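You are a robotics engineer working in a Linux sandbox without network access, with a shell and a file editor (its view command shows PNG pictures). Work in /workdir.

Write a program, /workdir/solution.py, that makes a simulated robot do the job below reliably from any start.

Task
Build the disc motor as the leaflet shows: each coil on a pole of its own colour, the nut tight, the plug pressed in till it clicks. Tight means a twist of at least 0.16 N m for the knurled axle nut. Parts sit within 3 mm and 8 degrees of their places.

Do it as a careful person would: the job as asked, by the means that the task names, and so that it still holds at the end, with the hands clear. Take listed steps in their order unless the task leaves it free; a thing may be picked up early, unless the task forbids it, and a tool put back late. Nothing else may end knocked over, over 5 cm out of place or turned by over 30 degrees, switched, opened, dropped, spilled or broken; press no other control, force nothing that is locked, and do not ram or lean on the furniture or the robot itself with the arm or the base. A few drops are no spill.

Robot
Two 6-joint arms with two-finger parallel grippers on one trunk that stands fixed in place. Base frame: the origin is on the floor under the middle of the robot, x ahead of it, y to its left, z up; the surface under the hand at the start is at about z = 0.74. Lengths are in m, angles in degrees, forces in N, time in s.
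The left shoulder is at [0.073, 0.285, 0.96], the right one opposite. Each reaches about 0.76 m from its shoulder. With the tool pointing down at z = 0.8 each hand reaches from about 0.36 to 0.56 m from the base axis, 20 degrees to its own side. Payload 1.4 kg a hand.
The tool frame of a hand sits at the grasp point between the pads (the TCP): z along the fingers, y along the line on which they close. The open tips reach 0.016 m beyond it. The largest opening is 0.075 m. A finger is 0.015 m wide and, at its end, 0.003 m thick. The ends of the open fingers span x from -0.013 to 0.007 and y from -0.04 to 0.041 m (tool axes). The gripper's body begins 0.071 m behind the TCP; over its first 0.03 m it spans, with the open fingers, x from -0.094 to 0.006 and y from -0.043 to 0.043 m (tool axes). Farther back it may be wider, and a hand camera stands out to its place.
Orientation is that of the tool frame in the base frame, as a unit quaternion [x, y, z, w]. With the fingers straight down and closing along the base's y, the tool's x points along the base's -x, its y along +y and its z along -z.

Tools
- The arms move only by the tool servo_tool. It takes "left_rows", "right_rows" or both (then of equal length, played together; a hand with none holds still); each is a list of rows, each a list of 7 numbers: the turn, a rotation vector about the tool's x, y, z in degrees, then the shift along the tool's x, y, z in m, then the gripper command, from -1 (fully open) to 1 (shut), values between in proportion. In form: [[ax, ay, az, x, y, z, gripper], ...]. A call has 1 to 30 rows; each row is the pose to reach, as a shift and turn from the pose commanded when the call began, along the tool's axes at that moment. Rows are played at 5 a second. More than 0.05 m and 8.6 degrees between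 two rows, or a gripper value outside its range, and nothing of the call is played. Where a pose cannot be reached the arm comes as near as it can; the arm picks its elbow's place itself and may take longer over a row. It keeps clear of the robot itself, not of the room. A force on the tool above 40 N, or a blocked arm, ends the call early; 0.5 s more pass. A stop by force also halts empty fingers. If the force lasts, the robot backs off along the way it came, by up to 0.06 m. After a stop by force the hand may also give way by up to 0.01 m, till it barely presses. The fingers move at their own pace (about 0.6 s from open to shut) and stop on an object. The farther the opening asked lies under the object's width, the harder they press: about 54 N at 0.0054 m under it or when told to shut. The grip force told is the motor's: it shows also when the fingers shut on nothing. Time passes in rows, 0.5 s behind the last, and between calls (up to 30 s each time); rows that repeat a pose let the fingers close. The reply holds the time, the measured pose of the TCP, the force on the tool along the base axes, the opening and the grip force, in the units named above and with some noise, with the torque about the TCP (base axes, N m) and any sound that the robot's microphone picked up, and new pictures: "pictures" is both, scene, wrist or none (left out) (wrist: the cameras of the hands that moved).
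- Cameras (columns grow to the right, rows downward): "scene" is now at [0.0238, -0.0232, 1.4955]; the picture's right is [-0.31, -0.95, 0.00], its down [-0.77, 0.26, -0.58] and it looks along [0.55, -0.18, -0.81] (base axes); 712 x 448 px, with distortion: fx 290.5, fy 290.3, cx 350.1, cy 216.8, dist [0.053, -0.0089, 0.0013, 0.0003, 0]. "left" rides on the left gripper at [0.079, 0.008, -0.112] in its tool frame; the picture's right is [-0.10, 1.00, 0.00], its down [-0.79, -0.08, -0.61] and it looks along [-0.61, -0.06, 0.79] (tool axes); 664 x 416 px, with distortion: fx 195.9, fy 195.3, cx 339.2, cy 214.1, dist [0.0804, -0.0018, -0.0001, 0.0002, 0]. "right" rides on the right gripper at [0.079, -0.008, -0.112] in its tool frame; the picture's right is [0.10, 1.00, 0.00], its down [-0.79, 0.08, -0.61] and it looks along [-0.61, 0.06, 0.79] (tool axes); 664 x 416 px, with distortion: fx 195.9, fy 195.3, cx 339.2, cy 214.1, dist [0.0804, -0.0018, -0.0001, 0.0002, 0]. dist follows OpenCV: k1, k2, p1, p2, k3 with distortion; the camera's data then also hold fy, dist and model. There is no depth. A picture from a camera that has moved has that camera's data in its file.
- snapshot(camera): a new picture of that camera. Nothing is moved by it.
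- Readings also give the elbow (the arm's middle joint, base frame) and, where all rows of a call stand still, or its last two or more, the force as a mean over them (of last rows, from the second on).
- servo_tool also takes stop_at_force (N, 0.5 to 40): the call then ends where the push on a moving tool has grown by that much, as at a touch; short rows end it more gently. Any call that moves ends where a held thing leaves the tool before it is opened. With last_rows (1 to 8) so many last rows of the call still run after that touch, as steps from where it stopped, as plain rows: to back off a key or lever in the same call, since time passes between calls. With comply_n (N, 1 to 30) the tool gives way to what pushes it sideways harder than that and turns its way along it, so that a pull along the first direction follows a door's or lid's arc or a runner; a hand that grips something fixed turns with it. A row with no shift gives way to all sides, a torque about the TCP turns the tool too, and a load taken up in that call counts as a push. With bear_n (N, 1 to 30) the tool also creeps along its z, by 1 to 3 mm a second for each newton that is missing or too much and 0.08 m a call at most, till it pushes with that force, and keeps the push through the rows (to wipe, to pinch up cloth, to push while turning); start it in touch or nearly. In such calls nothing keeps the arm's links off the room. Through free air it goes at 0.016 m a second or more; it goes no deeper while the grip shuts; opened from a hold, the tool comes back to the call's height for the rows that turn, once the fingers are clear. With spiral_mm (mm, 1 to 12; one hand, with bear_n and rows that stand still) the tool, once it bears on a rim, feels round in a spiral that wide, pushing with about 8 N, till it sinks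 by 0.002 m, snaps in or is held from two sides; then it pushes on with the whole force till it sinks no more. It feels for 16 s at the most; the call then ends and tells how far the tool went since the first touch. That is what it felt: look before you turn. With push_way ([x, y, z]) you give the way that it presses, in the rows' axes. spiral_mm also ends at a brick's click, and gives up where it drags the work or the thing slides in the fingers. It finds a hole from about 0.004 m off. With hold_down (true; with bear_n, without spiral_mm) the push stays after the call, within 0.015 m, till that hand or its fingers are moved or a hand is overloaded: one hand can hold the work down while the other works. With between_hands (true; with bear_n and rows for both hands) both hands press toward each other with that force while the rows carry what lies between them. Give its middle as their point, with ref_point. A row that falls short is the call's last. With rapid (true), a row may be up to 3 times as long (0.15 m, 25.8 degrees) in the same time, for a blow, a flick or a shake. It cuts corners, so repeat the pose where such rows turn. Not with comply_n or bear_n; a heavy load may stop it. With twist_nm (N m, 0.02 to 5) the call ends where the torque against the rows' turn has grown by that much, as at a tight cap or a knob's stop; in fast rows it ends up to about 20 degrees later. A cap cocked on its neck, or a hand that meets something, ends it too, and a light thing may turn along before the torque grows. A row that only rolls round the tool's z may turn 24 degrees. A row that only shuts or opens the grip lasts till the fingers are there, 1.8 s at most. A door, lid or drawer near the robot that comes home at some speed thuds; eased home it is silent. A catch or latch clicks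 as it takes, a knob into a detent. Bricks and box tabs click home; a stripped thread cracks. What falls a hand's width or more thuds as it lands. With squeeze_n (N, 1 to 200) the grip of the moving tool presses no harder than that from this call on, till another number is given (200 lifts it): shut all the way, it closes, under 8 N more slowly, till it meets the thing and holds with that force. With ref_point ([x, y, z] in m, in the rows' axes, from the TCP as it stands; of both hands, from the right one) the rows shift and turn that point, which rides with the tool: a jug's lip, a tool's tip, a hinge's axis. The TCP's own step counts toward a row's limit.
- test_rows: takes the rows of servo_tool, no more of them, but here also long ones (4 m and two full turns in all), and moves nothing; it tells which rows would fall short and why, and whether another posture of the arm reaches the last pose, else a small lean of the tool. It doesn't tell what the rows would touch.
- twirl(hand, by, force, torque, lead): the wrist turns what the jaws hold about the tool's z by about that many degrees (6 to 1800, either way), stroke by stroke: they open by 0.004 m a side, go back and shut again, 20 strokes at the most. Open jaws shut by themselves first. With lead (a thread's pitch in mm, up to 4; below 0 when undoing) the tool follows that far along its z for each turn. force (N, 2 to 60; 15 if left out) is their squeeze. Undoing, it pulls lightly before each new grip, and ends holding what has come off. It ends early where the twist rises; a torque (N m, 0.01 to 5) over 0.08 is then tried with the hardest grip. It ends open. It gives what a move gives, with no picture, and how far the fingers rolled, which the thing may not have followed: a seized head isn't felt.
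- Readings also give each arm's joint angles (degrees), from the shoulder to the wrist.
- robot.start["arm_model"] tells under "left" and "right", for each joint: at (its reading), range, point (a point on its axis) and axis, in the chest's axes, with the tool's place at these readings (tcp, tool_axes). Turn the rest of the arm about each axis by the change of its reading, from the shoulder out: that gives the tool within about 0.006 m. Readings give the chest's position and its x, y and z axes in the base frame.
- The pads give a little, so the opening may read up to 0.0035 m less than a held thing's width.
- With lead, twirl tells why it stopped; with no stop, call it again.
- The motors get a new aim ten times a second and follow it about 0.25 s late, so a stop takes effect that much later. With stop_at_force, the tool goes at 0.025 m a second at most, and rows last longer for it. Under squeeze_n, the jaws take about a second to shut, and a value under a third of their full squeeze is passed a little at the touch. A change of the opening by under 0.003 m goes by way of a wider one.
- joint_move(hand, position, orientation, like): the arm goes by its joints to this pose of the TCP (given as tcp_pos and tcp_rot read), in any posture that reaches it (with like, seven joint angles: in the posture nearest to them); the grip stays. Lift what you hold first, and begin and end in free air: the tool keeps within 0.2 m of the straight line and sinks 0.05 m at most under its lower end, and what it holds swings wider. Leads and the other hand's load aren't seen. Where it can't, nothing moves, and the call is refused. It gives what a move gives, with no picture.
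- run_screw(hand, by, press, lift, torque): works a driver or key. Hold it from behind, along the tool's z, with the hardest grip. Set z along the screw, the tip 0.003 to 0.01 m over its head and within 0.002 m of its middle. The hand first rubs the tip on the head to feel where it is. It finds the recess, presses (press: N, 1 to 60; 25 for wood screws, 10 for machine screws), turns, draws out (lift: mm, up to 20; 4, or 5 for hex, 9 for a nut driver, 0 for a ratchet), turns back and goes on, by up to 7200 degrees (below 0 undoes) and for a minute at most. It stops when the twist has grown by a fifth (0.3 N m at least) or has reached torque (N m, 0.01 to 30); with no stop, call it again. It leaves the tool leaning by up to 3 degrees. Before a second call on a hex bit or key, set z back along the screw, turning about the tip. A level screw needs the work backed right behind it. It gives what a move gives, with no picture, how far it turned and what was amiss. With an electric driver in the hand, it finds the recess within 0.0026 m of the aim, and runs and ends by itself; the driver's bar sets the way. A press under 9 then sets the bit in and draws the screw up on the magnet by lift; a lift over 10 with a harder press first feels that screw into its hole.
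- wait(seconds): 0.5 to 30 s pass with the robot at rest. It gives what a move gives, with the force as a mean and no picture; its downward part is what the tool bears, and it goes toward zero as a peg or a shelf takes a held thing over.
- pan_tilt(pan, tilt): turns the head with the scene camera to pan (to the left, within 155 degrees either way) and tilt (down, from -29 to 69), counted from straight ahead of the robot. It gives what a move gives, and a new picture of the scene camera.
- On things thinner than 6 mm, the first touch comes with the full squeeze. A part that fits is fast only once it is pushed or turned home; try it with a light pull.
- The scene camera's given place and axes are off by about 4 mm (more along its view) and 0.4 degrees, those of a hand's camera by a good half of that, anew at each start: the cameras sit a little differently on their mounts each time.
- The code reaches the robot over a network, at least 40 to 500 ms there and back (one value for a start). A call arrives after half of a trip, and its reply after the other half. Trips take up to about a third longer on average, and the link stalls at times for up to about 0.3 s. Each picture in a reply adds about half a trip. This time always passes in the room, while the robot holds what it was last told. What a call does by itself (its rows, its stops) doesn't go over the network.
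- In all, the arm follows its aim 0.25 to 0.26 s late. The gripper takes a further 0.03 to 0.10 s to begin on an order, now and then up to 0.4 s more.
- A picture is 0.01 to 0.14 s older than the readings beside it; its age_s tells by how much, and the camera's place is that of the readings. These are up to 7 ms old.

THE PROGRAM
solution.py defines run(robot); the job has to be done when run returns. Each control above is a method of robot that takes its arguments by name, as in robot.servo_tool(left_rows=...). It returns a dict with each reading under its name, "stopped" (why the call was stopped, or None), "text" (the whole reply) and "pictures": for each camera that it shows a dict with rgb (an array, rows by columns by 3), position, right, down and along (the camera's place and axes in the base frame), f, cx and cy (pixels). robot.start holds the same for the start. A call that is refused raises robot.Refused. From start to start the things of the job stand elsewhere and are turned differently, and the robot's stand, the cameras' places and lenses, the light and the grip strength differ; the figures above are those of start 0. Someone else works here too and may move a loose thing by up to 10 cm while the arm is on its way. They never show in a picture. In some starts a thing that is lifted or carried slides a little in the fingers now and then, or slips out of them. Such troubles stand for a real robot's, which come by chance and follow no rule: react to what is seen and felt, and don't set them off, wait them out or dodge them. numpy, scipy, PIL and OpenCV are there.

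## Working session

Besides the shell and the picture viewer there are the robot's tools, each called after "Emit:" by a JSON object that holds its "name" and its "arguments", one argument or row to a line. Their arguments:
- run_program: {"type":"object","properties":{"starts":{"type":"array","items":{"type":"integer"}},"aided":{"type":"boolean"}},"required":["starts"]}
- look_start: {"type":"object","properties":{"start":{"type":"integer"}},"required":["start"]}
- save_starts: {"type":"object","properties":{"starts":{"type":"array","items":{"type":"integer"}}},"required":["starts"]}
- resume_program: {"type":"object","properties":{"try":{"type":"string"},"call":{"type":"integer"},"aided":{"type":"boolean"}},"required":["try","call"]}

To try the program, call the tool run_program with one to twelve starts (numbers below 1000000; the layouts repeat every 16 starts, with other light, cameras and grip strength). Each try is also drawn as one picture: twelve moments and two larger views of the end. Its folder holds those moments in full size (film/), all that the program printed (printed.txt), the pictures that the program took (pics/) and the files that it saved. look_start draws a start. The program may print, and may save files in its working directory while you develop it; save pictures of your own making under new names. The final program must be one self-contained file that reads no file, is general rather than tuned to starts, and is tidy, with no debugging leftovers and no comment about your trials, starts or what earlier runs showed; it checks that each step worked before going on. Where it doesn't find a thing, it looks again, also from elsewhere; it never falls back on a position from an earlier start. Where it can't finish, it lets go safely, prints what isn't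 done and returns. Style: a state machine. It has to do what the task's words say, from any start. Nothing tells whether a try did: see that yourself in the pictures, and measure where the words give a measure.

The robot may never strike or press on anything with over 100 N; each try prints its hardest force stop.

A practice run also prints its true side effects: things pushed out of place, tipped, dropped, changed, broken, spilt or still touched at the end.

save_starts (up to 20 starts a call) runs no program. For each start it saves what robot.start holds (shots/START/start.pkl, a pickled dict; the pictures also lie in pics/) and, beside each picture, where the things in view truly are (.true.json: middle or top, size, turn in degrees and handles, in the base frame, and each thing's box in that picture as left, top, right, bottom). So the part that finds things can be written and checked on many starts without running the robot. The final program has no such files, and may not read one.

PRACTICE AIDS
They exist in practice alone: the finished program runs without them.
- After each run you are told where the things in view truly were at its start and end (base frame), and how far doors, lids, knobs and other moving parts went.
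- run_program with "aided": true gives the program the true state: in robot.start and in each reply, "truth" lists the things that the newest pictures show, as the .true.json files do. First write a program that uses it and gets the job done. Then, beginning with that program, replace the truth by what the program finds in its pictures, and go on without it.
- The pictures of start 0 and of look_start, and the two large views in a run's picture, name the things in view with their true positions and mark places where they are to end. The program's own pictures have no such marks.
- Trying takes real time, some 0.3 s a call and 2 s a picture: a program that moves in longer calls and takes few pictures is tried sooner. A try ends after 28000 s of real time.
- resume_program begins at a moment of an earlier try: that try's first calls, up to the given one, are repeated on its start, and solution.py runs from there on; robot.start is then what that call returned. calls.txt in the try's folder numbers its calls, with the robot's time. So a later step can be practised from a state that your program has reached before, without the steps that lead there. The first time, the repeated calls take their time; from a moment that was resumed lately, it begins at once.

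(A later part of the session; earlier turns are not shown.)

```bash
cd /workdir && cat src/e_survey.py
```

```text
# ---------------------------------------------------------------- finding things

MINT = np.array([0.82, 1.0, 0.91], np.float32)
FLAT = np.array([10 * MM, 10 * MM, 0.01 * MM, 1e-4, 1e-4, 10 * DEG])
USUAL_AREA = {"coil": 1100, "nut": 1150, "bearing": 900, "plug": 750, "collar": 400, "spacer": 190}  # square mm


def disc(radius):
    return cv2.getStructuringElement(cv2.MORPH_ELLIPSE, (2 * radius + 1, 2 * radius + 1))


def morph(mask, operation, radius):
    return cv2.morphologyEx(mask.astype(np.uint8), operation, disc(radius)) > 0


def largest_patch(mask):
    count, labels, stats, _ = cv2.connectedComponentsWithStats(mask.astype(np.uint8), connectivity=4)
    return labels == 1 + stats[1:, cv2.CC_STAT_AREA].argmax() if count > 1 else mask


def filled_hull(size, pixels):
    mask = np.zeros(size, np.uint8)
    if len(pixels):
        cv2.fillConvexPoly(mask, cv2.convexHull(np.rint(np.clip(pixels, -4000, 4000)).astype(np.int32)), 1)
    return mask > 0


def silhouette(view, shape, pose, grow=0.0):
    """The pixels that a shape's solids cover."""
    around = np.array([level(angle) for angle in np.linspace(0, 2 * np.pi, 20, endpoint=False)])
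    solids = [np.vstack([around * (radius + grow) + [x, y, z] for z in (low, high + grow)])
              for x, y, radius, low, high in shape.cylinders]
    solids += [np.array(list(product(*zip(box[:3] - grow, box[3:] + grow)))) for box in shape.boxes]
    mask = np.zeros(view.blocked.shape, bool)
    for corners in solids:
        mask |= filled_hull(mask.shape, view.project(apply(pose, corners)))
    return mask


def tints(view):
    """Masks of the colours in a picture, judged against the bench's green."""
    def mat_like(colours):
        red, green, blue = np.moveaxis(colours, -1, 0)
        light = colours.mean(-1) + 1e-3
        return ((np.abs((green - red) / light - 0.21) < 0.085) & (np.abs((green - blue) / light - 0.11) < 0.07)
                & (light > 0.4) & ~view.blocked)

    sample = view.smooth[::3, ::3][~view.blocked[::3, ::3]]
    sample = sample[sample[:, 1] > 0.8 * np.percentile(sample[:, 1], 70)]
    greenness = (2 * sample[:, 1] - sample[:, 0] - sample[:, 2]) / (sample.sum(1) + 1)
    reference = np.median(sample[greenness >= np.percentile(greenness, 75)], 0)
    for _ in range(2):
        colours = view.smooth * (MINT / np.maximum(reference, 1))
        mat = mat_like(colours)
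        reference = np.median(view.smooth[mat], 0) if mat.any() else reference
    small = cv2.resize(np.dstack([colours[..., 1] * mat, mat]).astype(np.float32), None, fx=0.125, fy=0.125,
                       interpolation=cv2.INTER_AREA)
    small = cv2.GaussianBlur(small, (0, 0), 3)
    colours = colours / cv2.resize((small[..., 0] + 0.02) / (small[..., 1] + 0.02), tuple(view.size))[..., None]
    red, green, blue = np.moveaxis(colours, -1, 0)
    light = colours.mean(-1) + 1e-3
    plain = (np.abs(green - red) < 0.115 * light) & (green - blue < 0.05 * light) & (blue - green < 0.14 * light)
    masks = {"mat": mat,
             "red": (red > 1.45 * green) & (red > 1.3 * blue) & (red > 0.18),
             "yellow": (green > 1.35 * blue) & (red > 0.9 * green) & (red < 1.4 * green) & (red > 0.18),
             "blue": (blue > 1.25 * green) & (blue > 1.3 * red) & (blue > 0.2),
             "black": colours.max(-1) < 0.42,
             "white": (light > 0.85) & (red > 0.95 * green) & (red > 1.02 * blue) & (green < 1.3 * blue),
             "grey": plain & (light > 0.55)}
    return {name: mask & ~view.blocked for name, mask in masks.items()}


class Sighting:
    """A patch that may be a part: its tint, its place, and the area it shows in square metres."""

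    def __init__(self, tint, position, area):
        self.tint, self.position, self.area = tint, position, area
        self.radius = ROTOR.radius if tint == "disc" else float(np.sqrt(area / np.pi))


def tint_of(masks, rows, columns):
    """The first tint that has its share of these pixels."""
    needs = {"blue": 0.025, "yellow": 0.1, "red": 0.14, "black": 0.3, "white": 0.2}
    return next((tint for tint, need in needs.items() if masks[tint][rows, columns].mean() > need), "steel")


def patches(view, masks, mask, height):
    """The patches of a mask as sightings; height(place) gives the level at which a part's middle would lie there."""
    def sighting(pixels):
        outline = cv2.convexHull(pixels.astype(np.float32))[:, 0]
        middle = pixels.mean(0)
        position = view.on_level(middle, height(view.on_level(middle, TABLE + 0.015)))
        rays = view.rays(middle + np.array([[0, 0], [1, 0], [0, 1]]))
        pixel = norm(np.cross(rays[1] - rays[0], rays[2] - rays[0])) * norm(position - view.eye) ** 2
        return Sighting(tint_of(masks, pixels[:, 1], pixels[:, 0]), position, cv2.contourArea(outline) * pixel)

    mask = morph(morph(mask, cv2.MORPH_CLOSE, 1), cv2.MORPH_OPEN, 1)
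    count, labels = cv2.connectedComponents(mask.astype(np.uint8), connectivity=4)
    found = []
    for label in range(1, count):
        pixels = np.argwhere(labels == label)[:, ::-1]
        whole = sighting(pixels)
        if 1800 * MM ** 2 < whole.area < 3200 * MM ** 2 and whole.tint in CUES:
            along = (pixels - pixels.mean(0)) @ np.linalg.eigh(np.cov(pixels.T))[1][:, 1]
            found += [sighting(pixels[along < 0]), sighting(pixels[along >= 0])]
        else:
            found.append(whole)
    return [each for each in found if each.area > (70 if each.tint == "black" else 150) * MM ** 2]


class Wall:
    """An upright or leaning board: the middle of its foot, the level way into it, its half width and its lean."""

    def __init__(self, foot, inward, half_width, lean=0.0):
        self.foot, self.inward, self.half_width = foot, inward, half_width
        self.normal = UP * np.sin(lean) - inward * np.cos(lean)

    def distance(self, points):
        ahead = (points - self.foot) @ self.normal
        beside = np.abs((points - self.foot) @ np.cross(UP, self.inward)) - self.half_width
        return np.where(beside > 0, np.hypot(beside, np.maximum(ahead, 0)), np.maximum(ahead, beside))


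class Chart:
    """The bench as one picture shows it from above."""

    CELL = 4 * MM
    CORNER = np.array([0.06, -1.0])
    SIZE = (270, 500)

    def __init__(self, view):
        self.view, self.masks = view, tints(view)
        self.points = self.place(np.moveaxis(np.indices(self.SIZE), 0, -1), TABLE + TRAY_TOP * MM)
        self.pixels = view.project(self.points)
        self.seen = view.shows(self.pixels) & ((self.points - view.eye) @ view.pose[:3, 2] > 0.02)
        mat = morph(self.layer(self.masks["mat"]) > 0.5, cv2.MORPH_OPEN, 1)
        self.mat = largest_patch(morph(mat, cv2.MORPH_CLOSE, 1))
        self.bench = filled_hull(self.SIZE, np.argwhere(self.mat)[:, ::-1])

    def place(self, cells, height=TABLE):
        level_part = self.CORNER + np.asarray(cells) * self.CELL
        return np.concatenate([level_part, np.full(level_part.shape[:-1] + (1,), height)], -1)

    def cell(self, points):
        cells = np.rint((np.asarray(points)[..., :2] - self.CORNER) / self.CELL).astype(int)
        return tuple(np.moveaxis(np.clip(cells, 0, np.subtract(self.SIZE, 1)), -1, 0))

    def layer(self, mask):
        return self.view.sample(self.pixels, mask.astype(np.float32)) * self.seen

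    def within(self, margin):
        """The pixels of the bench top, less a margin in cells."""
        bench = morph(self.bench, cv2.MORPH_ERODE if margin > 0 else cv2.MORPH_DILATE, abs(margin))
        return filled_hull(self.view.blocked.shape, self.pixels[bench & self.seen])

    def match(self, evidence, inside, reach, yaws):
        """The pose at which an outline holds the most evidence and has the least around it, and its score."""
        line = np.arange(-round(reach / self.CELL) - 4, round(reach / self.CELL) + 5) * self.CELL
        offsets = np.stack([*np.meshgrid(line, line, indexing="ij"), np.zeros((len(line),) * 2)], -1)
        best = (-np.inf, None)
        for yaw in yaws:
            body = inside(offsets @ turn(UP * yaw))
            rim = morph(body, cv2.MORPH_DILATE, 3) & ~body
            score = cv2.filter2D(evidence.astype(np.float32), -1, (body / body.sum() - rim / rim.sum()).astype(np.float32))
            score[~self.bench] = -1
            if score.max() > best[0]:
                best = (float(score.max()), standing(self.place(np.unravel_index(score.argmax(), self.SIZE)), yaw))
        return best

    def find_plate(self, evidence, shape, period):
        """The best pose for the lowest box of a shape."""
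        box = shape.boxes[0]
        half = (box[3:5] - box[:2]) / 2
        return self.match(evidence, lambda p: (np.abs(p[..., :2]) <= half).all(-1), norm(half),
                          np.arange(0, period, 5 * DEG))

    def find_stator(self, riders, before=None):
        """The stator's fit, where it was before or else anywhere; riders(pose) gives the parts that it carries."""
        if before is not None:
            fit = fit_shape(self.view, STATOR, before, FLAT, riders(before), (2, 1.5, 1.5))
            if fit.support > 0.62:
                return fit
        evidence = self.layer(~(self.masks["mat"] | self.masks["grey"] | self.masks["white"]))
        evidence = morph(evidence > 0.5, cv2.MORPH_CLOSE, 3) & self.bench
        _, middle = self.find_plate(evidence, STATOR, np.pi)
        fits = []
        for yaw in np.arange(4) * np.pi / 2:
            pose = middle @ standing((0, 0, 0), yaw) @ frame(-(STATOR.boxes[0, :3] + STATOR.boxes[0, 3:]) / 2 * [1, 1, 0])
            pose, _ = seek(self.view, STATOR, pose, 6, riders(pose))
            fits.append(fit_shape(self.view, STATOR, pose, FLAT, riders(pose), (4, 3, 2, 2, 1.5, 1.5)))
        return max(fits, key=lambda fit: fit.support)

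    def find_trays(self, covered):
        """The trays as pairs of shape and pose."""
        grey, trays = self.layer(self.masks["grey"] & ~covered) * self.bench, []
        for shape, period in ((COIL_TRAY, np.pi / 2), (PARTS_TRAY, np.pi)):
            score, pose = self.find_plate(grey, shape, period)
            if score > 0.5:
                pose = fit_shape(self.view, shape, pose, FLAT, reaches=(2.5, 2, 1.5)).pose
                grey *= 1 - self.layer(silhouette(self.view, shape, pose, 4 * MM))
                trays.append((shape, pose))
        return trays

    def find_disc(self, covered):
        evidence = self.layer((self.masks["grey"] | self.masks["white"]) & ~covered) * self.bench
        score, pose = self.match(evidence, lambda p: np.hypot(p[..., 0], p[..., 1]) <= ROTOR.radius, ROTOR.radius, [0])
        return [Sighting("disc", pose[:3, 3] + UP * ROTOR.height / 2, np.pi * ROTOR.radius ** 2)] if score > 0.5 else []

    def find_walls(self):
        """The leaflet, by the foot of its white sheet, and the board behind the bench."""
        sheet = largest_patch(morph(self.masks["white"] & self.within(5), cv2.MORPH_CLOSE, 1))
        if sheet.sum() < 1000:
            return []
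        outline = cv2.approxPolyDP(cv2.convexHull(np.argwhere(sheet)[:, ::-1].astype(np.float32)), 3, True)[:, 0]
        corners = self.view.on_level(outline, TABLE)
        edges = list(zip(corners, np.roll(corners, -1, 0)))
        a, b = min((edge for edge in edges if norm(edge[1] - edge[0]) > 0.25), default=edges[0],
                   key=lambda edge: norm((edge[0] + edge[1]) / 2 - self.view.eye))
        inward = unit(np.cross(UP, b - a))
        inward *= np.sign(inward @ (a - self.view.eye))
        box = self.place(cv2.boxPoints(cv2.minAreaRect(np.argwhere(self.mat).astype(np.float32))))
        middles = (box + np.roll(box, -1, 0)) / 2
        ways = unit(middles - box.mean(0))
        back = (ways @ inward).argmax()
        return [Wall((a + b) / 2, inward, norm(b - a) / 2 + 0.005, 22 * DEG), Wall(middles[back], ways[back], 0.8)]


def likeness(view, kind, position, reach=3.0):
    """How well an upright part near this place answers the picture, from 0 to 1."""
    trace = Trace(view, kind.shape, frame(position))
    return trace.best_shift(view, reach, 0.75)[1] if len(trace) > 8 else 0.0


class Bench:
    """What is known of the bench: the motor and what it carries, the trays, the walls and the loose things."""

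    def __init__(self):
        self.stator = self.surveyed = None
        self.moved = False
        self.mounted = []
        self.trays, self.walls, self.sightings = [], [], []
        self.chart = None

    def riders(self, stator):
        """The mounted parts as pairs of shape and pose, with the stator in this pose."""
        return [(kind.shape, stator @ seat) for kind, seat in self.mounted]

    def motor(self):
        return [(STATOR, self.stator)] + self.riders(self.stator)

    def floor(self, position):
        """The height of the tray or bench top at this place."""
        on_tray = any((np.abs(apply(inverse(pose), position)[:2]) < shape.boxes[0, 3:5]).all()
                      for shape, pose in self.trays)
        return TABLE + on_tray * TRAY_TOP * MM

    def survey(self, view):
        """Bring everything up to date from a view of the whole bench; False if it shows no motor."""
        chart = Chart(view)
        fit = chart.find_stator(self.riders, self.surveyed)
        if fit.support < 0.5:
            return False
        change = np.inf if self.surveyed is None else displacement(self.surveyed, fit.pose)
        if change > 1.5 * MM:
            self.surveyed = fit.pose
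        self.stator, self.moved = self.surveyed, change > 5 * MM
        self.chart, self.walls = chart, self.walls or chart.find_walls()
        self.sightings = self.scan(chart)
        return True

    def candidates(self, kind):
        """The sightings that may be a part of this kind, the likeliest first."""
        def doubt(sighting):
            usual = np.pi * kind.radius ** 2 if kind is ROTOR else USUAL_AREA[kind.name.split()[-1]] * MM ** 2
            tint = 0 if sighting.tint == kind.tint else 2 if {sighting.tint, kind.tint} & {"steel"} else 9
            if kind is COLLAR and sighting.tint in ("white", "black"):
                tint = 2
            if sighting.tint == "red" and kind.tint == "red":
                nut = likeness(self.chart.view, NUT, sighting.position - UP * 3 * MM)
                coil = likeness(self.chart.view, COILS["red"], sighting.position)
                tint = np.clip(12 * (nut - coil - 0.07) * (-1 if kind is NUT else 1), -0.5, 1.5) + 0.5
            return tint + 3 * max(abs(np.log(sighting.area / usual)) - 0.25, 0)

        return [each for each in sorted(self.sightings, key=doubt) if doubt(each) < 4]

    def scan(self, chart):
        view = chart.view
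        covered = np.any([silhouette(view, shape, pose, 3 * MM) for shape, pose in self.motor()], 0)
        found = chart.find_disc(covered)
        for sighting in found:
            covered |= silhouette(view, ROTOR.shape, frame(sighting.position), 8 * MM)
        self.trays = [(shape, self.facing(view, shape, pose)) for shape, pose in chart.find_trays(covered)]
        masks, ground = chart.masks, chart.masks["mat"].copy()
        coloured = np.any([masks[tint] for tint in CUES], 0)
        marked = coloured | masks["black"] | masks["white"]
        for shape, pose in self.trays:
            tray = silhouette(view, shape, pose, 4 * MM)
            ground |= tray & (masks["grey"] | self.tray_lines(view, shape, pose) & ~marked)
            for at in BEARING_PEGS if shape is PARTS_TRAY else ():
                home = apply(pose, np.r_[at, PEG_TOP] * MM) + UP * BEARING.height / 2
                if likeness(view, BEARING, home) > 0.25:
                    found.append(Sighting("steel", home, 850 * MM ** 2))
                    covered |= silhouette(view, BEARING.shape, frame(home), 4 * MM)
        ground |= self.behind_walls(view, -0.012) & ~coloured
        loose = chart.within(1) & ~(ground | covered | self.behind_walls(view, 0.025) | view.blocked)
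        near_colour = morph(coloured & loose, cv2.MORPH_DILATE, 3)
        for mask in (loose & near_colour, loose & ~near_colour):
            found += [new for new in patches(view, masks, mask, lambda place: self.floor(place) + 0.011)
                      if all(norm(new.position - old.position) > old.radius + 3 * MM for old in found)]
        return [each for each in found if each.tint == "disc" or each.tint == "blue" or each.area < 3000 * MM ** 2]

    def facing(self, view, shape, pose):
        """A tray's pose with its ends the right way round: as before, or else by where the bearings are."""
        ways = [pose, pose @ standing((0, 0, 0), np.pi)]
        before = [old for old_shape, old in self.trays if old_shape is shape]
        if before:
            return max(ways, key=lambda way: way[:3, 0] @ before[0][:3, 0])
        return max(ways, key=lambda way: sum(likeness(view, BEARING, apply(way, np.r_[at, PEG_TOP + 5] * MM))
                                             for at in BEARING_PEGS))

    def behind_walls(self, view, depth):
        mask = np.zeros(view.blocked.shape, bool)
        for wall in self.walls:
            along = np.cross(UP, wall.inward) * (wall.half_width + 0.01)
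            rise = unit(np.cross(wall.normal, along))
            foot = [wall.foot + wall.inward * depth + along * step for step in np.linspace(-1, 1, 9)]
            mask |= filled_hull(mask.shape, view.project(np.vstack([foot, foot + 0.3 * rise * np.sign(rise[2])])))
        return mask

    @staticmethod
    def tray_lines(view, shape, pose):
        """The pixels of a tray's rim and pegs."""
        pegs = Shape()
        pegs.cylinders, pegs.boxes = shape.cylinders, shape.boxes[1:]
        return silhouette(view, pegs, pose, 3 * MM) | ~morph(silhouette(view, shape, pose), cv2.MORPH_ERODE, 4)


def seek(view, shape, pose, reach, others=(), masked=True, on_level=True):
    """The pose moved to where its edges lie best within reach pixels, and its score."""
    trace = Trace(view, shape, pose, others, False)
    if len(trace) < 8:
        return pose, 0.0
    shift, score = trace.best_shift(view, reach, max(1.0, reach / 14), masked)
    middle = trace.points.mean(0)
    pixel = view.project(middle)
    if on_level:
        return shifted(pose, view.on_level(pixel + shift, middle[2]) - middle), score
    about = frame(view.eye)
    return about @ frame(rotation=swing(view.rays(pixel), view.rays(pixel + shift))) @ inverse(about) @ pose, score


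def resting_ways(kind):
    """Rotations in which a part may rest, each with how far its tilt is in doubt."""
    ways = [(turn(UP * yaw), 1.5 * DEG) for yaw in (np.arange(0, np.pi, 12 * DEG) if not kind.round else [0])]
    if kind.round and kind is not ROTOR:
        ways += [(turn(level(way) * 27 * DEG), 12 * DEG) for way in np.arange(8) * np.pi / 4]
        ways += [(turn(level(way) * np.pi / 2), 12 * DEG) for way in np.arange(10) * np.pi / 10]
    return ways


def agreement(view, masks, kind, fit):
    """A fit's support, less what the colours inside and around its outline say against it."""
    body = silhouette(view, kind.shape, fit.pose)
    inside = morph(body, cv2.MORPH_ERODE, 1) & ~view.blocked
    if inside.sum() < 30:
        return 0.0
    band = morph(body, cv2.MORPH_DILATE, 5) & ~morph(body, cv2.MORPH_DILATE, 1)
    score = fit.support - masks["mat"][inside].mean()
    tint = tint_of(masks, *np.nonzero(inside))
    if kind.tint in masks:
        score -= masks[kind.tint][band].mean() + (masks[kind.tint][inside].mean() < 0.12)
    if tint in CUES and tint != kind.tint and masks[tint][inside].mean() > 0.3:
        score -= 1
    return float(score)


def locate(view, kind, place, floor, reach=0.03):
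    """The pose of a part that rests near this place, with how well it agrees with the picture."""
    masks, tries = tints(view), []
    pixels = float(np.clip(0.8 * reach * view.focal[0] / norm(place - view.eye), 8, 42))
    for rotation, doubt in resting_ways(kind):
        pose = frame([*place[:2], floor + kind.depth(rotation[:, 2])], rotation)
        pose, score = seek(view, kind.shape, pose, pixels)
        tries.append((score + 0.1 * (doubt < 5 * DEG), doubt, pose))
    best = (-np.inf, None)
    for _, doubt, pose in sorted(tries, key=lambda each: -each[0])[:6]:
        pose, _ = seek(view, kind.shape, pose, 8)
        spread = [0.012, 0.012, 0.006, doubt, doubt, 15 * DEG]
        fit = fit_shape(view, kind.shape, pose, spread, reaches=(5, 4, 3, 2, 1.5, 1.5))
        score = agreement(view, masks, kind, fit) + 0.06 * (doubt < 5 * DEG)
        best = max(best, (score, fit.pose), key=lambda each: each[0])
    return best[1], best[0]
```

```bash
cd /workdir && cat src/b_vision.py src/c_kinematics.py; cat dev.py
```

```text
# ---------------------------------------------------------------- pictures and edge fitting

class View:
    """A picture, its lens, and the place its camera is believed to have."""

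    def __init__(self, picture):
        self.rgb = np.ascontiguousarray(picture["rgb"][:, :, :3]).astype(np.float32)
        self.focal = np.array([picture["f"], picture.get("fy", picture["f"])], float)
        self.centre = np.array([picture["cx"], picture["cy"]], float)
        self.lens = np.asarray(picture.get("dist", np.zeros(5)), float)
        axes = np.column_stack([picture["right"], picture["down"], picture["along"]])
        self.pose = frame(picture["position"], Rotation.from_matrix(axes).as_matrix())
        self.size = np.array(self.rgb.shape[1::-1])
        self.blocked = np.zeros(self.rgb.shape[:2], bool)
        self.smooth = cv2.GaussianBlur(self.rgb, (0, 0), 0.6)

    @property
    def eye(self):
        return self.pose[:3, 3]

    def pixels(self, local):
        """Pixels of points in the camera's own axes."""
        depth = np.maximum(local[..., 2], 1e-3)
        x, y = np.clip(local[..., 0] / depth, -3, 3), np.clip(local[..., 1] / depth, -3, 3)
        k1, k2, p1, p2, k3 = self.lens
        r2 = np.minimum(x * x + y * y, 4.0)
        gain = 1 + r2 * (k1 + r2 * (k2 + r2 * k3))
        bent = np.stack([x * gain + 2 * p1 * x * y + p2 * (r2 + 2 * x * x),
                         y * gain + p1 * (r2 + 2 * y * y) + 2 * p2 * x * y], -1)
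        return bent * self.focal + self.centre

    def project(self, points):
        return self.pixels(apply(inverse(self.pose), points))

    def rays(self, pixels):
        matrix = np.array([[self.focal[0], 0, self.centre[0]], [0, self.focal[1], self.centre[1]], [0, 0, 1]])
        flat = cv2.undistortPointsIter(np.asarray(pixels, float).reshape(-1, 1, 2), matrix, self.lens, None, None,
                                       (cv2.TERM_CRITERIA_COUNT, 20, 0)).reshape(-1, 2)
        return unit(np.c_[flat, np.ones(len(flat))] @ self.pose[:3, :3].T).reshape(np.shape(pixels)[:-1] + (3,))

    def on_level(self, pixels, height):
        """Where the rays through these pixels meet a level plane."""
        rays = self.rays(pixels)
        return self.eye + rays * (height - self.eye[2]) / np.minimum(rays[..., 2:], -1e-3)

    def shows(self, pixels, masked=True):
        inside = np.all((pixels >= 3) & (pixels <= self.size - 4), -1)
        at = np.clip(np.rint(pixels).astype(int), 0, self.size - 1)
        return inside & ~self.blocked[at[..., 1], at[..., 0]] if masked else inside

    def sample(self, pixels, image=None):
        image = self.smooth if image is None else image
        grid = np.asarray(pixels, np.float32).reshape(-1, 2)
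        count = len(grid)
        grid = np.r_[grid, np.zeros((-count % 512, 2), np.float32)].reshape(-1, 512, 2)
        values = cv2.remap(image, grid, None, cv2.INTER_LINEAR, borderMode=cv2.BORDER_REPLICATE)
        return values.reshape((-1,) + image.shape[2:])[:count].reshape(np.shape(pixels)[:-1] + image.shape[2:])


# A cue is the mix of red, green and blue that is higher on the inner side of an edge; ANY takes every change.
RED = (0.8, -0.4, -0.4)
YELLOW = (0.45, 0.35, -0.8)
BLUE = (-0.45, -0.35, 0.8)
BRIGHT = (0.33, 0.34, 0.33)
DARK = (-0.33, -0.34, -0.33)
ANY = (0.0, 0.0, 0.0)
EDGE_NOISE = 0.6  # pixels


class Shape:
    """A body as upright cylinders and boxes, with the edges that a picture can show of it. Built in millimetres."""

    def __init__(self):
        self.cylinders = np.zeros((0, 5))
        self.boxes = np.zeros((0, 6))
        self.marks = np.zeros((0, 15))
        self.flanks = []

    def add_marks(self, points, tangents, outward, cue, facing=None):
        columns = [points * MM, tangents, outward, cue, np.zeros(3) if facing is None else facing]
        self.marks = np.r_[self.marks, np.hstack([np.broadcast_to(c, (len(points), 3)) for c in columns])]

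    def ring(self, radius, height, cue, count=32, at=(0, 0), facing=0):
        """A level circle; facing +1 or -1 keeps it to views from above or below."""
        angles = (np.arange(count) + 0.5) * 2 * np.pi / count
        radial = np.c_[np.cos(angles), np.sin(angles), np.zeros(count)]
        self.add_marks(radial * radius + [*at, height], np.cross(UP, radial), radial, cue, UP * facing)

    def line(self, start, end, outward, cue, count=12, facing=None):
        start, end = np.array(start, float), np.array(end, float)
        steps = np.linspace(0.08, 0.92, count)[:, None]
        self.add_marks(start + steps * (end - start), unit(end - start), outward, cue, facing)

    def rectangle(self, low, high, height, cue, step, facing=0):
        """A level outline; facing +1 or -1 keeps it to the sides that face toward or away from the eye."""
        corners = [(low[0], low[1]), (high[0], low[1]), (high[0], high[1]), (low[0], high[1])]
        for a, b in zip(corners, corners[1:] + corners[:1]):
            way = np.r_[np.subtract(b, a), 0]
            outward = unit(np.cross(way, UP))
            self.line([*a, height], [*b, height], outward, cue, max(4, int(norm(way) / step)), outward * facing)

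    def cylinder(self, radius, low, high, at=(0, 0), cue=None, count=8):
        """A solid cylinder; with a cue, its two outlines count as edges."""
        low, high = sorted((low, high))
        self.cylinders = np.r_[self.cylinders, np.array([[*at, radius, low, high]]) * MM]
        if cue is not None:
            heights = np.linspace(low, high, count + 2)[1:-1]
            self.flanks.append((np.array([*at, 0.0]) * MM, radius * MM, heights * MM, cue))

    def box(self, low, high):
        self.boxes = np.r_[self.boxes, np.array([[*low, *high]]) * MM]

    def hides(self, points, eye, inset=0.35 * MM):
        """Which of these points the solids hide from the eye; all in the shape's own axes."""
        ray = eye - points
        ray = np.where(np.abs(ray) < 1e-9, 1e-9, ray)
        hidden = np.zeros(len(points), bool)
        if len(self.cylinders):
            c = self.cylinders
            off = points[:, None, :2] - c[:, :2]
            a = (ray[:, :2] ** 2).sum(1)[:, None]
            b = (off * ray[:, None, :2]).sum(2)
            root = b * b - a * ((off ** 2).sum(2) - (c[:, 2] - inset) ** 2)
            half = np.sqrt(np.maximum(root, 0))
            low = (c[:, 3] + inset / 2 - points[:, 2:]) / ray[:, 2:]
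            high = (c[:, 4] - inset / 2 - points[:, 2:]) / ray[:, 2:]
            enter = np.maximum(np.maximum((-b - half) / a, np.minimum(low, high)), 0)
            leave = np.minimum(np.minimum((-b + half) / a, np.maximum(low, high)), 1)
            hidden |= ((root > 0) & (enter < leave)).any(1)
        if len(self.boxes):
            low = (self.boxes[:, :3] + inset - points[:, None]) / ray[:, None]
            high = (self.boxes[:, 3:] - inset - points[:, None]) / ray[:, None]
            enter = np.maximum(np.minimum(low, high).max(2), 0)
            hidden |= (enter < np.minimum(np.maximum(low, high).min(2), 1)).any(1)
        return hidden

    def edges(self, eye):
        """The marks seen from this eye: rows of point, tangent, outward way, cue and facing."""
        blocks = [self.marks]
        for centre, radius, heights, cue in self.flanks:
            toward = (eye - centre) * [1, 1, 0]
            if norm(toward) > 1.3 * radius:
                spread = np.arccos(radius / norm(toward))
                for side in (-spread, spread):
                    radial = level(azimuth_of(toward) + side)
                    block = np.tile(np.r_[centre + radial * radius, UP, radial, cue, 0, 0, 0], (len(heights), 1))
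                    block[:, 2] = heights
                    blocks.append(block)
        marks = np.vstack(blocks)
        marks = marks[((eye - marks[:, :3]) * marks[:, 12:15]).sum(1) >= 0]
        return marks[~self.hides(marks[:, :3], eye)]


class Trace:
    """The visible edges of a shape as they fall in a picture."""

    def __init__(self, view, shape, pose, others=(), masked=True):
        marks = shape.edges(apply(inverse(pose), view.eye))
        points = apply(pose, marks[:, :3])
        keep = (points - view.eye) @ view.pose[:3, 2] > 0.02
        for other, other_pose in others:
            back = inverse(other_pose)
            keep &= ~other.hides(apply(back, points), apply(back, view.eye), -0.7 * MM)
        pixels = view.project(points)
        keep &= view.shows(pixels, masked)
        marks, self.points, self.pixels = marks[keep], points[keep], pixels[keep]
        along = unit(view.project(self.points + 1e-4 * marks[:, 3:6] @ pose[:3, :3].T) - self.pixels)
        outward = view.project(self.points + 1e-4 * marks[:, 6:9] @ pose[:3, :3].T) - self.pixels
        normals = along[:, ::-1] * [1, -1]
        self.normals = normals * np.where((normals * outward).sum(1) < 0, -1, 1)[:, None]
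        self.cues, self.marks = marks[:, 9:12], marks

    def __len__(self):
        return len(self.points)

    def strength(self, drop):
        """How well colour drops across the edges (marks by tries by colours) answer the cues."""
        cued = np.einsum("ntc,nc->nt", drop, self.cues)
        return np.where(self.cues.any(1)[:, None], cued, 0.5 * np.linalg.norm(drop, axis=2))

    def measure(self, view, reach):
        """Offset along each normal to the best edge within reach, and that edge's strength."""
        steps = np.arange(-reach - 1.5, reach + 1.51, 0.5)
        profile = view.sample(self.pixels[:, None] + steps[:, None] * self.normals[:, None])
        strength = self.strength(profile[:, :-4] - profile[:, 4:])
        steps = steps[2:-2]
        middle = strength[:, 1:-1]
        peaks = (middle >= strength[:, :-2]) & (middle > strength[:, 2:])
        merit = np.where(peaks, np.sqrt(np.maximum(middle, 0)) * np.exp(-0.5 * (steps[1:-1] / reach) ** 2), 0)
        best = merit.argmax(1) + 1
        rows = np.arange(len(best))
        before, peak, after = strength[rows, best - 1], strength[rows, best], strength[rows, best + 1]
        offset = steps[best] + 0.25 * (before - after) / np.minimum(before - 2 * peak + after, -1e-6)
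        found = merit.max(1) > 0
        return np.where(found, offset, 0), np.where(found, peak, 0)

    def best_shift(self, view, reach, step=1.5, masked=True):
        """The shift of the whole trace that fits the picture best, and its score from 0 to 1."""
        line = np.arange(-reach, reach + 1e-6, step)
        shifts = np.stack(np.meshgrid(line, line), -1).reshape(-1, 2)
        at = self.pixels[:, None] + shifts
        across = self.normals[:, None] * step
        strength = self.strength(view.sample(at - across) - view.sample(at + across))
        seen = view.shows(at, masked)
        score = (np.tanh(strength / 25) * seen).sum(0) / np.maximum(seen.sum(0), 0.6 * len(self))
        score -= 0.03 * (shifts ** 2).sum(1) / reach ** 2
        return shifts[score.argmax()], float(score.max())

    def slopes(self, view, origin):
        """How the edges move along their normals with a twist of the body about this origin."""
        gradient = np.stack([((view.project(self.points + 1e-5 * axis) - self.pixels) * self.normals).sum(1)
                             for axis in np.eye(3)], 1) / 1e-5
        return np.c_[gradient, np.cross(self.points - origin, gradient)]


class Fit:
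    """A shape's pose in one picture: support is the share of its visible edges that were found."""

    def __init__(self, pose, support=0.0, count=0, information=None):
        self.pose, self.support, self.count = pose, support, count
        self.information = np.zeros((6, 6)) if information is None else information


def fit_shape(view, shape, pose, spread, others=(), reaches=(4, 3, 2, 1.5, 1.5), prior=None, masked=True):
    """Pull a pose onto the picture's edges; spread is the covariance of the twist that the prior pose allows."""
    prior = pose if prior is None else prior
    stiffness = np.linalg.inv(np.diag(np.square(spread)) if np.ndim(spread) == 1 else spread)
    fit = Fit(pose)
    for reach in reaches:
        trace = Trace(view, shape, pose, others, masked)
        if len(trace) < 8:
            return Fit(pose)
        offset, strength = trace.measure(view, reach)
        slopes = trace.slopes(view, pose[:3, 3])
        trust = np.clip((strength - 3) / 20, 0, 1)
        away, step = twist_between(prior, pose), np.zeros(6)
        for scale in (reach, 0.5 * reach, max(0.3 * reach, 0.45)):
            weight = trust / (1 + ((offset - slopes @ step) / scale) ** 2) ** 2 / EDGE_NOISE ** 2
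            information = slopes.T @ (slopes * weight[:, None])
            step = np.linalg.solve(information + stiffness, slopes.T @ (weight * offset) - stiffness @ away)
        pose = nudged(pose, step)
        found = (np.abs(offset - slopes @ step) < 0.8) * np.clip(strength / 12, 0, 1)
        fit = Fit(pose, float(found.mean()), len(trace), information)
    return fit


# ---------------------------------------------------------------- kinematics

def spin(axis, angles):
    """Rotation matrices about a coordinate axis, one for each angle."""
    i, j = (axis + 1) % 3, (axis + 2) % 3
    matrices = np.zeros(np.shape(angles) + (3, 3))
    matrices[..., axis, axis] = 1
    matrices[..., i, i] = matrices[..., j, j] = np.cos(angles)
    matrices[..., j, i] = np.sin(angles)
    matrices[..., i, j] = -np.sin(angles)
    return matrices


class Linkage:
    """Closed-form kinematics of one arm. Joints: yaw, shoulder, elbow bend, wrist pitch, wrist side, roll."""

    TOOL = np.array([[0.0, 0, 1], [0, 1, 0], [-1, 0, 0]])

    def __init__(self, start, hand):
        model = start["arm_model"][hand]
        points, axes = np.array(model["point"]) + start["chest position"], np.array(model["axis"])
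        self.base = np.r_[points[0, :2], points[1, 2]]
        self.reach_out = norm(points[1] - self.base)
        self.upper, self.fore = norm(points[3] - points[1]), norm(points[4] - points[3])
        link = unit(np.cross(axes[4], axes[5]))
        link *= np.sign(link @ (points[6] - points[4]))
        self.link = link @ (points[5] - points[4])
        wrist = points[4] + self.link * link
        self.tip = np.array(model["tool_axes"]) @ (np.add(model["tcp"], start["chest position"]) - wrist)
        crook = np.radians(model["at"][3]) - angle_between(points[3] - points[1], points[4] - points[3])
        ranges = np.radians(model["range"])
        yaw = np.abs(ranges[0]).min()
        self.limits = np.array([[-yaw, yaw], ranges[1], [0, ranges[3, 1] - crook], ranges[4] + crook,
                                ranges[5] - np.pi / 2, ranges[6]])

    def forward(self, joints):
        yaw, shoulder, bend, pitch, side, roll = np.moveaxis(joints, -1, 0)
        slopes = (shoulder, shoulder + bend, shoulder + bend + pitch)
        lengths = (self.upper, self.fore, self.link)
        out = self.reach_out + sum(length * np.sin(slope) for length, slope in zip(lengths, slopes))
        up = sum(length * np.cos(slope) for length, slope in zip(lengths, slopes))
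        poses = np.tile(np.eye(4), np.shape(yaw) + (1, 1))
        poses[..., :3, :3] = spin(2, yaw) @ spin(1, slopes[2] - np.pi / 2) @ spin(2, side) @ spin(0, roll) @ self.TOOL
        poses[..., :3, 3] = (self.base + np.stack([out * np.cos(yaw), out * np.sin(yaw), up], -1)
                             + poses[..., :3, :3] @ self.tip)
        return poses

    def backward(self, poses):
        """Joints for tool poses; the bend is below zero by how far a pose is out of reach."""
        wrist = poses[..., :3, 3] - poses[..., :3, :3] @ self.tip - self.base
        yaw = np.arctan2(wrist[..., 1], wrist[..., 0])
        local = spin(2, -yaw) @ poses[..., :3, :3] @ self.TOOL.T
        slope = np.arctan2(-local[..., 2, 0], local[..., 0, 0]) + np.pi / 2
        side = np.arcsin(np.clip(local[..., 1, 0], -1, 1))
        roll = np.arctan2(-local[..., 1, 2], local[..., 1, 1])
        out = np.hypot(wrist[..., 0], wrist[..., 1]) - self.reach_out - self.link * np.sin(slope)
        up = wrist[..., 2] - self.link * np.cos(slope)
        cosine = (out ** 2 + up ** 2 - self.upper ** 2 - self.fore ** 2) / (2 * self.upper * self.fore)
        bend = np.arccos(np.clip(cosine, -1, 1))
        shoulder = np.arctan2(out, up) - np.arctan2(self.fore * np.sin(bend), self.upper + self.fore * np.cos(bend))
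        return np.stack([yaw, shoulder, bend - np.maximum(cosine - 1, 0), slope - shoulder - bend, side, roll], -1)

    def slack(self, joints):
        """How far the tightest joint is from its limit."""
        return np.minimum(joints - self.limits[:, 0], self.limits[:, 1] - joints).min(-1)
"""development helpers: loads src/*.py into this namespace"""
import glob,pickle,json,sys,time,os
for _f in sorted(glob.glob('/workdir/src/*.py')): exec(compile(open(_f).read(),_f,'exec'),globals())
np.set_printoptions(precision=2,suppress=True,linewidth=200)
def draw(view,traces,box=None,scale=3,gamma=0.75,flip=True,text=None):
    if box is None:
        P=np.vstack([t.pixels for t in traces]);c=(P.min(0)+P.max(0))/2;w=max((P.max(0)-P.min(0)).max()/2+10,30);box=(*(c-w),*(c+w))
    x0,y0,x1,y1=[int(b) for b in box]
    if scale>20: scale=scale/(x1-x0)
    M=np.array([[scale,0,-x0*scale],[0,scale,-y0*scale]],float)
    im=cv2.warpAffine((255*(view.rgb[:,:,::-1]/255)**gamma).astype(np.uint8),M,(round((x1-x0)*scale),round((y1-y0)*scale)),flags=cv2.INTER_CUBIC)
    for k,t in enumerate(traces):
        for p in t.pixels: cv2.circle(im,tuple(int(v*16) for v in (p-[x0,y0])*scale),16,[(255,0,255),(0,255,0),(255,255,0),(0,128,255)][k%4],-1,cv2.LINE_AA,4)
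    if flip: im=im[::-1,::-1].copy()
    if text: cv2.putText(im,text,(2,12),0,0.42,(0,0,0),3);cv2.putText(im,text,(2,12),0,0.42,(0,255,255),1)
    return im
def sheet(ims,cols,out='/workdir/v/a.png'):
    h=max(i.shape[0] for i in ims);w=max(i.shape[1] for i in ims);cols=min(cols,len(ims))
    M=np.zeros(((len(ims)+cols-1)//cols*h,cols*w,3),np.uint8)
    for k,i in enumerate(ims): M[k//cols*h:k//cols*h+i.shape[0],k%cols*w:k%cols*w+i.shape[1]]=i
    cv2.imwrite(out,M)
def bundle(build,m,fixed,V,spread,iters=8,r0=3):
    """V: list of [view,pose,others]; fits the dict m"""
    keys=[k for k in m if k not in fixed];n=len(keys);m=dict(m)
    for it in range(iters):
        H=np.eye(n)*.3;g=np.zeros(n);res=[];S=build(m);alt=[build({**m,k:m[k]+1e-4}) for k in keys];early=it<iters//2
        for d in V:
            v=d[0];d[1]=fit_shape(v,S,d[1],spread,d[2],reaches=(r0+1,r0,2) if it==0 else (2,1.5)).pose
            tr=Trace(v,S,d[1],d[2]);off,stg=tr.measure(v,r0 if early else 1.5);J=tr.slopes(v,d[1][:3,3]);w=np.clip((stg-3)/20,0,1)/(1+(off/(r0/2 if early else .6))**2)**2
            trs=[Trace(v,a,d[1],d[2]) for a in alt]
            Jm=np.stack([((t.pixels-tr.pixels)*tr.normals).sum(1)/1e-4 if len(t)==len(tr) else 0*off for t in trs],1)
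            Jm=Jm-J@np.linalg.solve(J.T@(J*w[:,None])+np.diag(.1/np.square(spread)),J.T@(Jm*w[:,None]))
            H+=Jm.T@(Jm*w[:,None]);g+=Jm.T@(w*off);res.append(np.c_[tr.marks[:,2]*1e3,off,stg])
        for k,dx in zip(keys,np.linalg.solve(H,g)): m[k]=float(m[k]+dx)
    res=np.vstack(res);print({k:round(v,2) for k,v in m.items()},[(t,round(float(np.median(np.abs(res[(res[:,0].round(1)==t)&(res[:,2]>6),1]))),2),int(np.median(res[res[:,0].round(1)==t,2]))) for t in sorted(set(res[:,0].round(1).tolist())) if (res[:,0].round(1)==t).sum()>len(res)/60])
    return m
def truth(k):
    d={}
    for c in('scene','left','right'):
        for t in json.load(open(f'/workdir/shots/{k}/pics/000_{c}.true.json'))['things']: d[(t['name'],tuple(t['centre']))]=t
    return list(d.values())
def parked(k): return View(pickle.load(open(f'/workdir/data/park{k}.pkl','rb'))[1][0]['pictures']['scene'])
KIND={k.name:k for k in KINDS}
def unview(t):
    rgb,pose,focal,centre,lens,bl=t
    v=View(dict(rgb=rgb,f=focal[0],fy=focal[1],cx=centre[0],cy=centre[1],dist=lens,right=pose[:3,0],down=pose[:3,1],along=pose[:3,2],position=pose[:3,3]))
    v.blocked=np.unpackbits(bl)[:rgb.shape[0]*rgb.shape[1]].reshape(rgb.shape[:2])>0;return v
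def dump(run,lo=0,hi=1e9,tags=None):
    f=open(glob.glob(f'/workdir/runs/{run}*/dump.pkl')[0],'rb');out=[]
    while True:
        try: tag,n,k=pickle.load(f)
        except (EOFError,pickle.UnpicklingError): break
        if n>hi: break
        if n>=lo and (tags is None or tag in tags):
            if 'view' in k: k['view']=unview(k['view'])
            k['tag'],k['n']=tag,n;out.append(k)
    return out
def overlay(k,scale=300,whole=False):
    v=k['view'];T=[]
    if k['tag']=='hold': v.pose=k['mount'];T=[Trace(v,KIND[k['kind']].shape,k['raw'],masked=False)]
    elif k['tag']=='locate': T=[Trace(v,KIND[k['kind']].shape,k['pose'])]
    elif k['tag'] in('sight','seated'):
        O=[(KIND[n].shape,k['stator']@s) for n,s in k['motor']]+([(KIND[k['held'][0]].shape,k['held'][1])] if k['held'] else [])
        T=[Trace(v,STATOR,k['stator'],O)]+[Trace(v,s,p,[o for o in O if o[1] is not p]+[(STATOR,k['stator'])],masked=False) for s,p in O]
    T=[t for t in T if len(t)]
    return draw(v,T,box=(0,0,664,416) if whole or not T else None,scale=scale,text='%s %d'%(k['tag'],k['n']))
```

```bash
cd /workdir && sed -n '/== carry/,$p' runs/010_start3/log.txt | cut -c1-170 | head -90
```

```text
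[32 88] == carry red coil
[33 91] == align red coil
[34 91]    hold w 26.8 sup 0.69 at [ 5.8  0.2 13.1] raw [ 4.9  0.  14.5] axis [44.6 -0.1] raw [43.6 -1. ]
[34 91]    sight True sup 0.92 n 500 corr [-0.5 -0.3 -0.6 -0.   0.2 -0.3]
[34 91]    held true-est [ 2.7  0.3 -0.7] off target [  0.8  -0.1 101.6]
[35 94] == align red coil
[36 94]    hold w 26.8 sup 0.62 at [ 5.8  0.2 13.1] raw [ 4.8  0.  14.6] axis [44.6 -0.1] raw [43.9 -0.8]
[36 94]    sight True sup 0.93 n 508 corr [ 0.3 -0.4  0.7 -0.1 -0.  -0. ]
[36 94]    held true-est [ 2.2 -0.3 -0.4] off target [ 0.4  0.2 40.3]
[36 94] == enter red coil
[37 96]    glide enter  lag [0.8 0.5 2.3] F [-1.1 -0.4  1.8] w 26.8 off [0.7 0.  4. ]
[38 97]    glide enter  lag [1.1 0.4 3. ] F [-0.1  0.3  1.4] w 26.8 off [ 0.3 -0.2  3.8]
[39 98]    glide enter  lag [0.5 0.3 3.4] F [ 0.  -0.1  2. ] w 26.8 off [-0.6 -0.1  1.4]
[40 100]    glide lower  lag [0.4 0.1 6.8] F [-3.4  1.  10.2] w 26.8 off [-0.6 -0.3 -3.2]
[41 102]    glide enter  lag [ 0.9 -0.1 -0.3] F [-0.1  1.2 -3.8] w 26.8 off [-0.1 -0.5  9.6]
[41 102] == align red coil
[42 102]    hold w 26.8 sup 0.63 at [ 5.8  0.2 13.1] raw [ 5.   0.1 14.4] axis [44.6 -0.1] raw [44.5 -0.3]
[42 102]    sight True sup 0.89 n 490 corr [-0.1  0.5 -0.8  0.1  0.1  0. ]
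[42 102]    held true-est [ 2.8  0.  -0.8] off target [-0.3  0.2 34.7]
[42 102] == enter red coil
[43 103]    glide enter  lag [ 0.3 -0.4  1.9] F [ 1.2  1.1 -1.6] w 26.8 off [-0.6 -0.3  8.2]
[44 104]    glide enter  lag [0.5 0.1 4.3] F [0.  0.  1.8] w 26.8 off [-0.3 -0.4  5.4]
[45 106]    glide enter  lag [ 0.3 -0.3  4.1] F [-1.6  0.7  1.5] w 26.8 off [-0.4 -0.7  0.8]
[46 107]    glide lower  lag [0.4 0.8 7.5] F [-5.4  2.6 11.5] w 26.8 off [-0.5 -0.1 -3.7]
[47 109]    glide enter  lag [ 1.   0.9 -0.4] F [-0.4 -0.1 -3.1] w 26.8 off [ 0.1 -0.1  8.3]
[47 109] == align red coil
[48 109]    hold w 26.8 sup 0.64 at [ 5.8  0.2 13.1] raw [ 4.8  0.1 14.6] axis [44.6 -0.1] raw [44.4 -0.4]
[48 109]    sight True sup 0.89 n 485 corr [-0.2 -0.1 -0.2  0.   0.   0. ]
[48 109]    held true-est [ 2.5  0.4 -0.5] off target [-0.1 -0.3 34.4]
[48 109] == enter red coil
[49 111]    glide enter  lag [1.  0.6 1.6] F [-2.6  0.9 -1.6] w 26.8 off [-0.  -0.2  8. ]
[50 112]    glide enter  lag [0.4 0.4 3.3] F [ 0.2 -0.9  1.7] w 26.8 off [-0.5  0.   4.7]
[51 113]    glide enter  lag [-0.2  0.5  2.3] F [-4.6  2.6  1.9] w 26.8 off [-0.7 -0.1  0. ]
[52 115]    glide lower  lag [0.4 0.  7.2] F [-5.4  3.5  9.9] w 26.8 off [ 0.2 -0.2 -3. ]
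[53 116]    glide enter  lag [0.3 0.2 0.8] F [ 2.1 -1.1 -2.9] w 26.8 off [-0.1 -0.4 10.5]
[53 116] == align red coil
[54 116]    hold w 26.8 sup 0.60 at [ 5.8  0.2 13.1] raw [ 4.8  0.2 14.6] axis [44.6 -0.1] raw [44.6  0.1]
[54 116]    sight True sup 0.91 n 493 corr [ 0.1  0.2 -0.1  0.  -0.   0. ]
[54 116]    held true-est [ 2.4  0.2 -0.6] off target [ 0.1 -0.1 36.5]
[54 116] == enter red coil
[55 118]    glide enter  lag [ 0.1 -0.5  2.7] F [-4.2  2.2  0.3] w 26.8 off [0.2 0.2 7.9]
[56 119]    glide enter  lag [ 0.3 -0.1  4.1] F [ 1.  -0.3  1.1] w 26.8 off [0.1 0.3 4.4]
[57 120]    glide enter  lag [0.4 0.4 4.1] F [ 0.1 -0.6  1.6] w 26.8 off [-0.1  0.2  1.1]
[58 122]    glide lower  lag [0.1 0.4 7.3] F [-4.6  2.7 10.2] w 26.8 off [-0.2  0.4 -3.7]
[59 123]    glide enter  lag [0.9 0.9 1.1] F [-0.4  0.5 -3.6] w 26.8 off [ 0.3  0.2 10.1]
[59 123] == align red coil
[60 123]    hold w 26.8 sup 0.63 at [ 5.8  0.2 13.1] raw [ 4.8  0.1 14.6] axis [44.6 -0.1] raw [44.5  0.1]
[60 123]    sight True sup 0.90 n 492 corr [ 0.  -0.2 -0.  -0.  -0.   0.1]
[60 123]    held true-est [ 2.3  0.1 -0.3] off target [ 0.2 -0.1 36.2]
[60 123] == enter red coil
[61 125]    glide enter  lag [0.8 0.5 3.7] F [-0.2  0.5  1. ] w 26.8 off [ 0.1 -0.   8.6]
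[62 126]    glide enter  lag [-0.2  0.7  2.4] F [-3.6  0.1  1.8] w 26.8 off [-1.   0.5  1.7]
[63 128]    glide enter  lag [-1.3  0.8  2. ] F [-4.7  2.4  1. ] w 26.8 off [-0.7  0.8  0.6]
[64 129]    glide enter  lag [ 0.7 -0.4  0.6] F [ 0.1  0.7 -3.6] w 26.8 off [ 1.3 -0.5 11.1]
[65 130]    glide enter  lag [ 0.3 -1.   3. ] F [ 1.8 -1.   0.8] w 26.8 off [-0.2 -0.2  8.4]
[66 132]    glide enter  lag [-0.   0.2  3. ] F [-1.1  0.9  0.8] w 26.8 off [-1.  -0.   3.1]
[67 133]    glide enter  lag [-0.5 -0.1  3.4] F [-4.6  1.8  1.1] w 26.8 off [-0.4 -0.3  1.4]
[68 134]    glide lower  lag [0.2 0.4 6.4] F [-6.8  2.5 12.1] w 26.8 off [ 0.  -0.3 -3.6]
[69 136]    glide enter  lag [0.5 0.4 1.1] F [-1.2  0.3 -2.7] w 26.8 off [ 0.3 -0.3 11.1]
[69 136] == align red coil
[70 136]    hold w 26.8 sup 0.62 at [ 5.8  0.2 13.1] raw [ 4.7  0.1 14.8] axis [44.6 -0.1] raw [44.7  0.2]
[70 136]    sight True sup 0.91 n 495 corr [-0.   0.2 -0.1  0.  -0.   0. ]
[70 136]    held true-est [ 2.2  0.  -0.1] off target [ 0.3 -0.  37. ]
[70 136] == enter red coil
[71 137]    glide enter  lag [1.  0.3 3.8] F [ 0.5 -0.6  1.1] w 26.8 off [ 0.4 -0.1  8.7]
[72 139]    glide enter  lag [1.1 0.5 3.3] F [ 0.  -1.   1.8] w 26.8 off [0.1 0.2 2.5]
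[73 140]    glide enter  lag [0.7 1.  3.5] F [ 0.2 -0.3  1.9] w 26.8 off [-0.4  0.5  1.2]
[74 142]    glide lower  lag [0.3 0.3 6.4] F [-4.2  2.9  9.7] w 26.5 off [-0.3  0.7 -3.9]
[75 143]    glide enter  lag [-0.2 -0.5  1. ] F [ 3.  -0.8 -2.9] w 26.5 off [-0.4  0.6 10.7]
[75 143] == align red coil
[76 143]    hold w 26.5 sup 0.61 at [ 5.8  0.2 13.1] raw [ 4.8  0.1 14.6] axis [44.6 -0.1] raw [44.8  0.1]
[76 143]    sight True sup 0.90 n 495 corr [-0.1 -0.1 -0.1 -0.   0.  -0. ]
[76 143]    held true-est [ 2.1 -0.6 -0.8] off target [-0.4  0.5 36.7]
[76 143] == enter red coil
[77 145]    glide enter  lag [-0.7  0.   3.4] F [-2.   1.6  1.3] w 26.5 off [-0.5  0.4  8.5]
[78 146]    glide enter  lag [-0.9  0.4  3.1] F [-2.   1.8  1.8] w 26.5 off [-0.3  0.2  2.7]
[79 147]    glide enter  lag [-0.8  0.7  3.4] F [-2.3  1.2  1.5] w 26.5 off [-0.2  0.   1.3]
[80 149]    glide lower  lag [-0.1  0.4  7. ] F [-4.7  1.6  8.6] w 26.5 off [ 0.7 -0.2 -3. ]
[81 150]    glide enter  lag [ 0.1 -0.6  0.6] F [ 0.5  0.4 -2.8] w 26.5 off [ 1.1 -0.9 10.5]
[81 150] == align red coil
[82 150]    hold w 26.5 sup 0.63 at [ 5.8  0.2 13.1] raw [ 4.8  0.1 14.7] axis [44.6 -0.1] raw [44.8  0.3]
[82 150]    sight True sup 0.92 n 496 corr [ 0.1  0.3 -0.1  0.   0.   0. ]
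[82 150]    held true-est [ 2.2  0.5 -0.7] off target [ 1.2 -0.5 36.6]
[82 150] == enter red coil
[83 152]    glide enter  lag [-0.7  0.3  2.1] F [ 3.2 -1.8 -0.6] w 26.5 off [-0.8  1.   7.5]
[84 153]    glide enter  lag [-0.5  0.8  3.2] F [-2.4  2.8  1.6] w 26.5 off [0.2 0.5 4.1]
[85 155]    glide enter  lag [-0.3  0.9  3.6] F [-3.4  1.6  1.3] w 26.5 off [0.3 0.1 1.5]
[86 156]    glide lower  lag [-0.1  0.7  7. ] F [-3.8  2.8  8.6] w 26.5 off [ 0.3 -0.6 -3.1]
[87 158]    glide enter  lag [0.  0.9 0. ] F [ 1.2 -0.4 -2.9] w 26.5 off [ 0.3 -0.6  9.9]
[87 158] == align red coil
```

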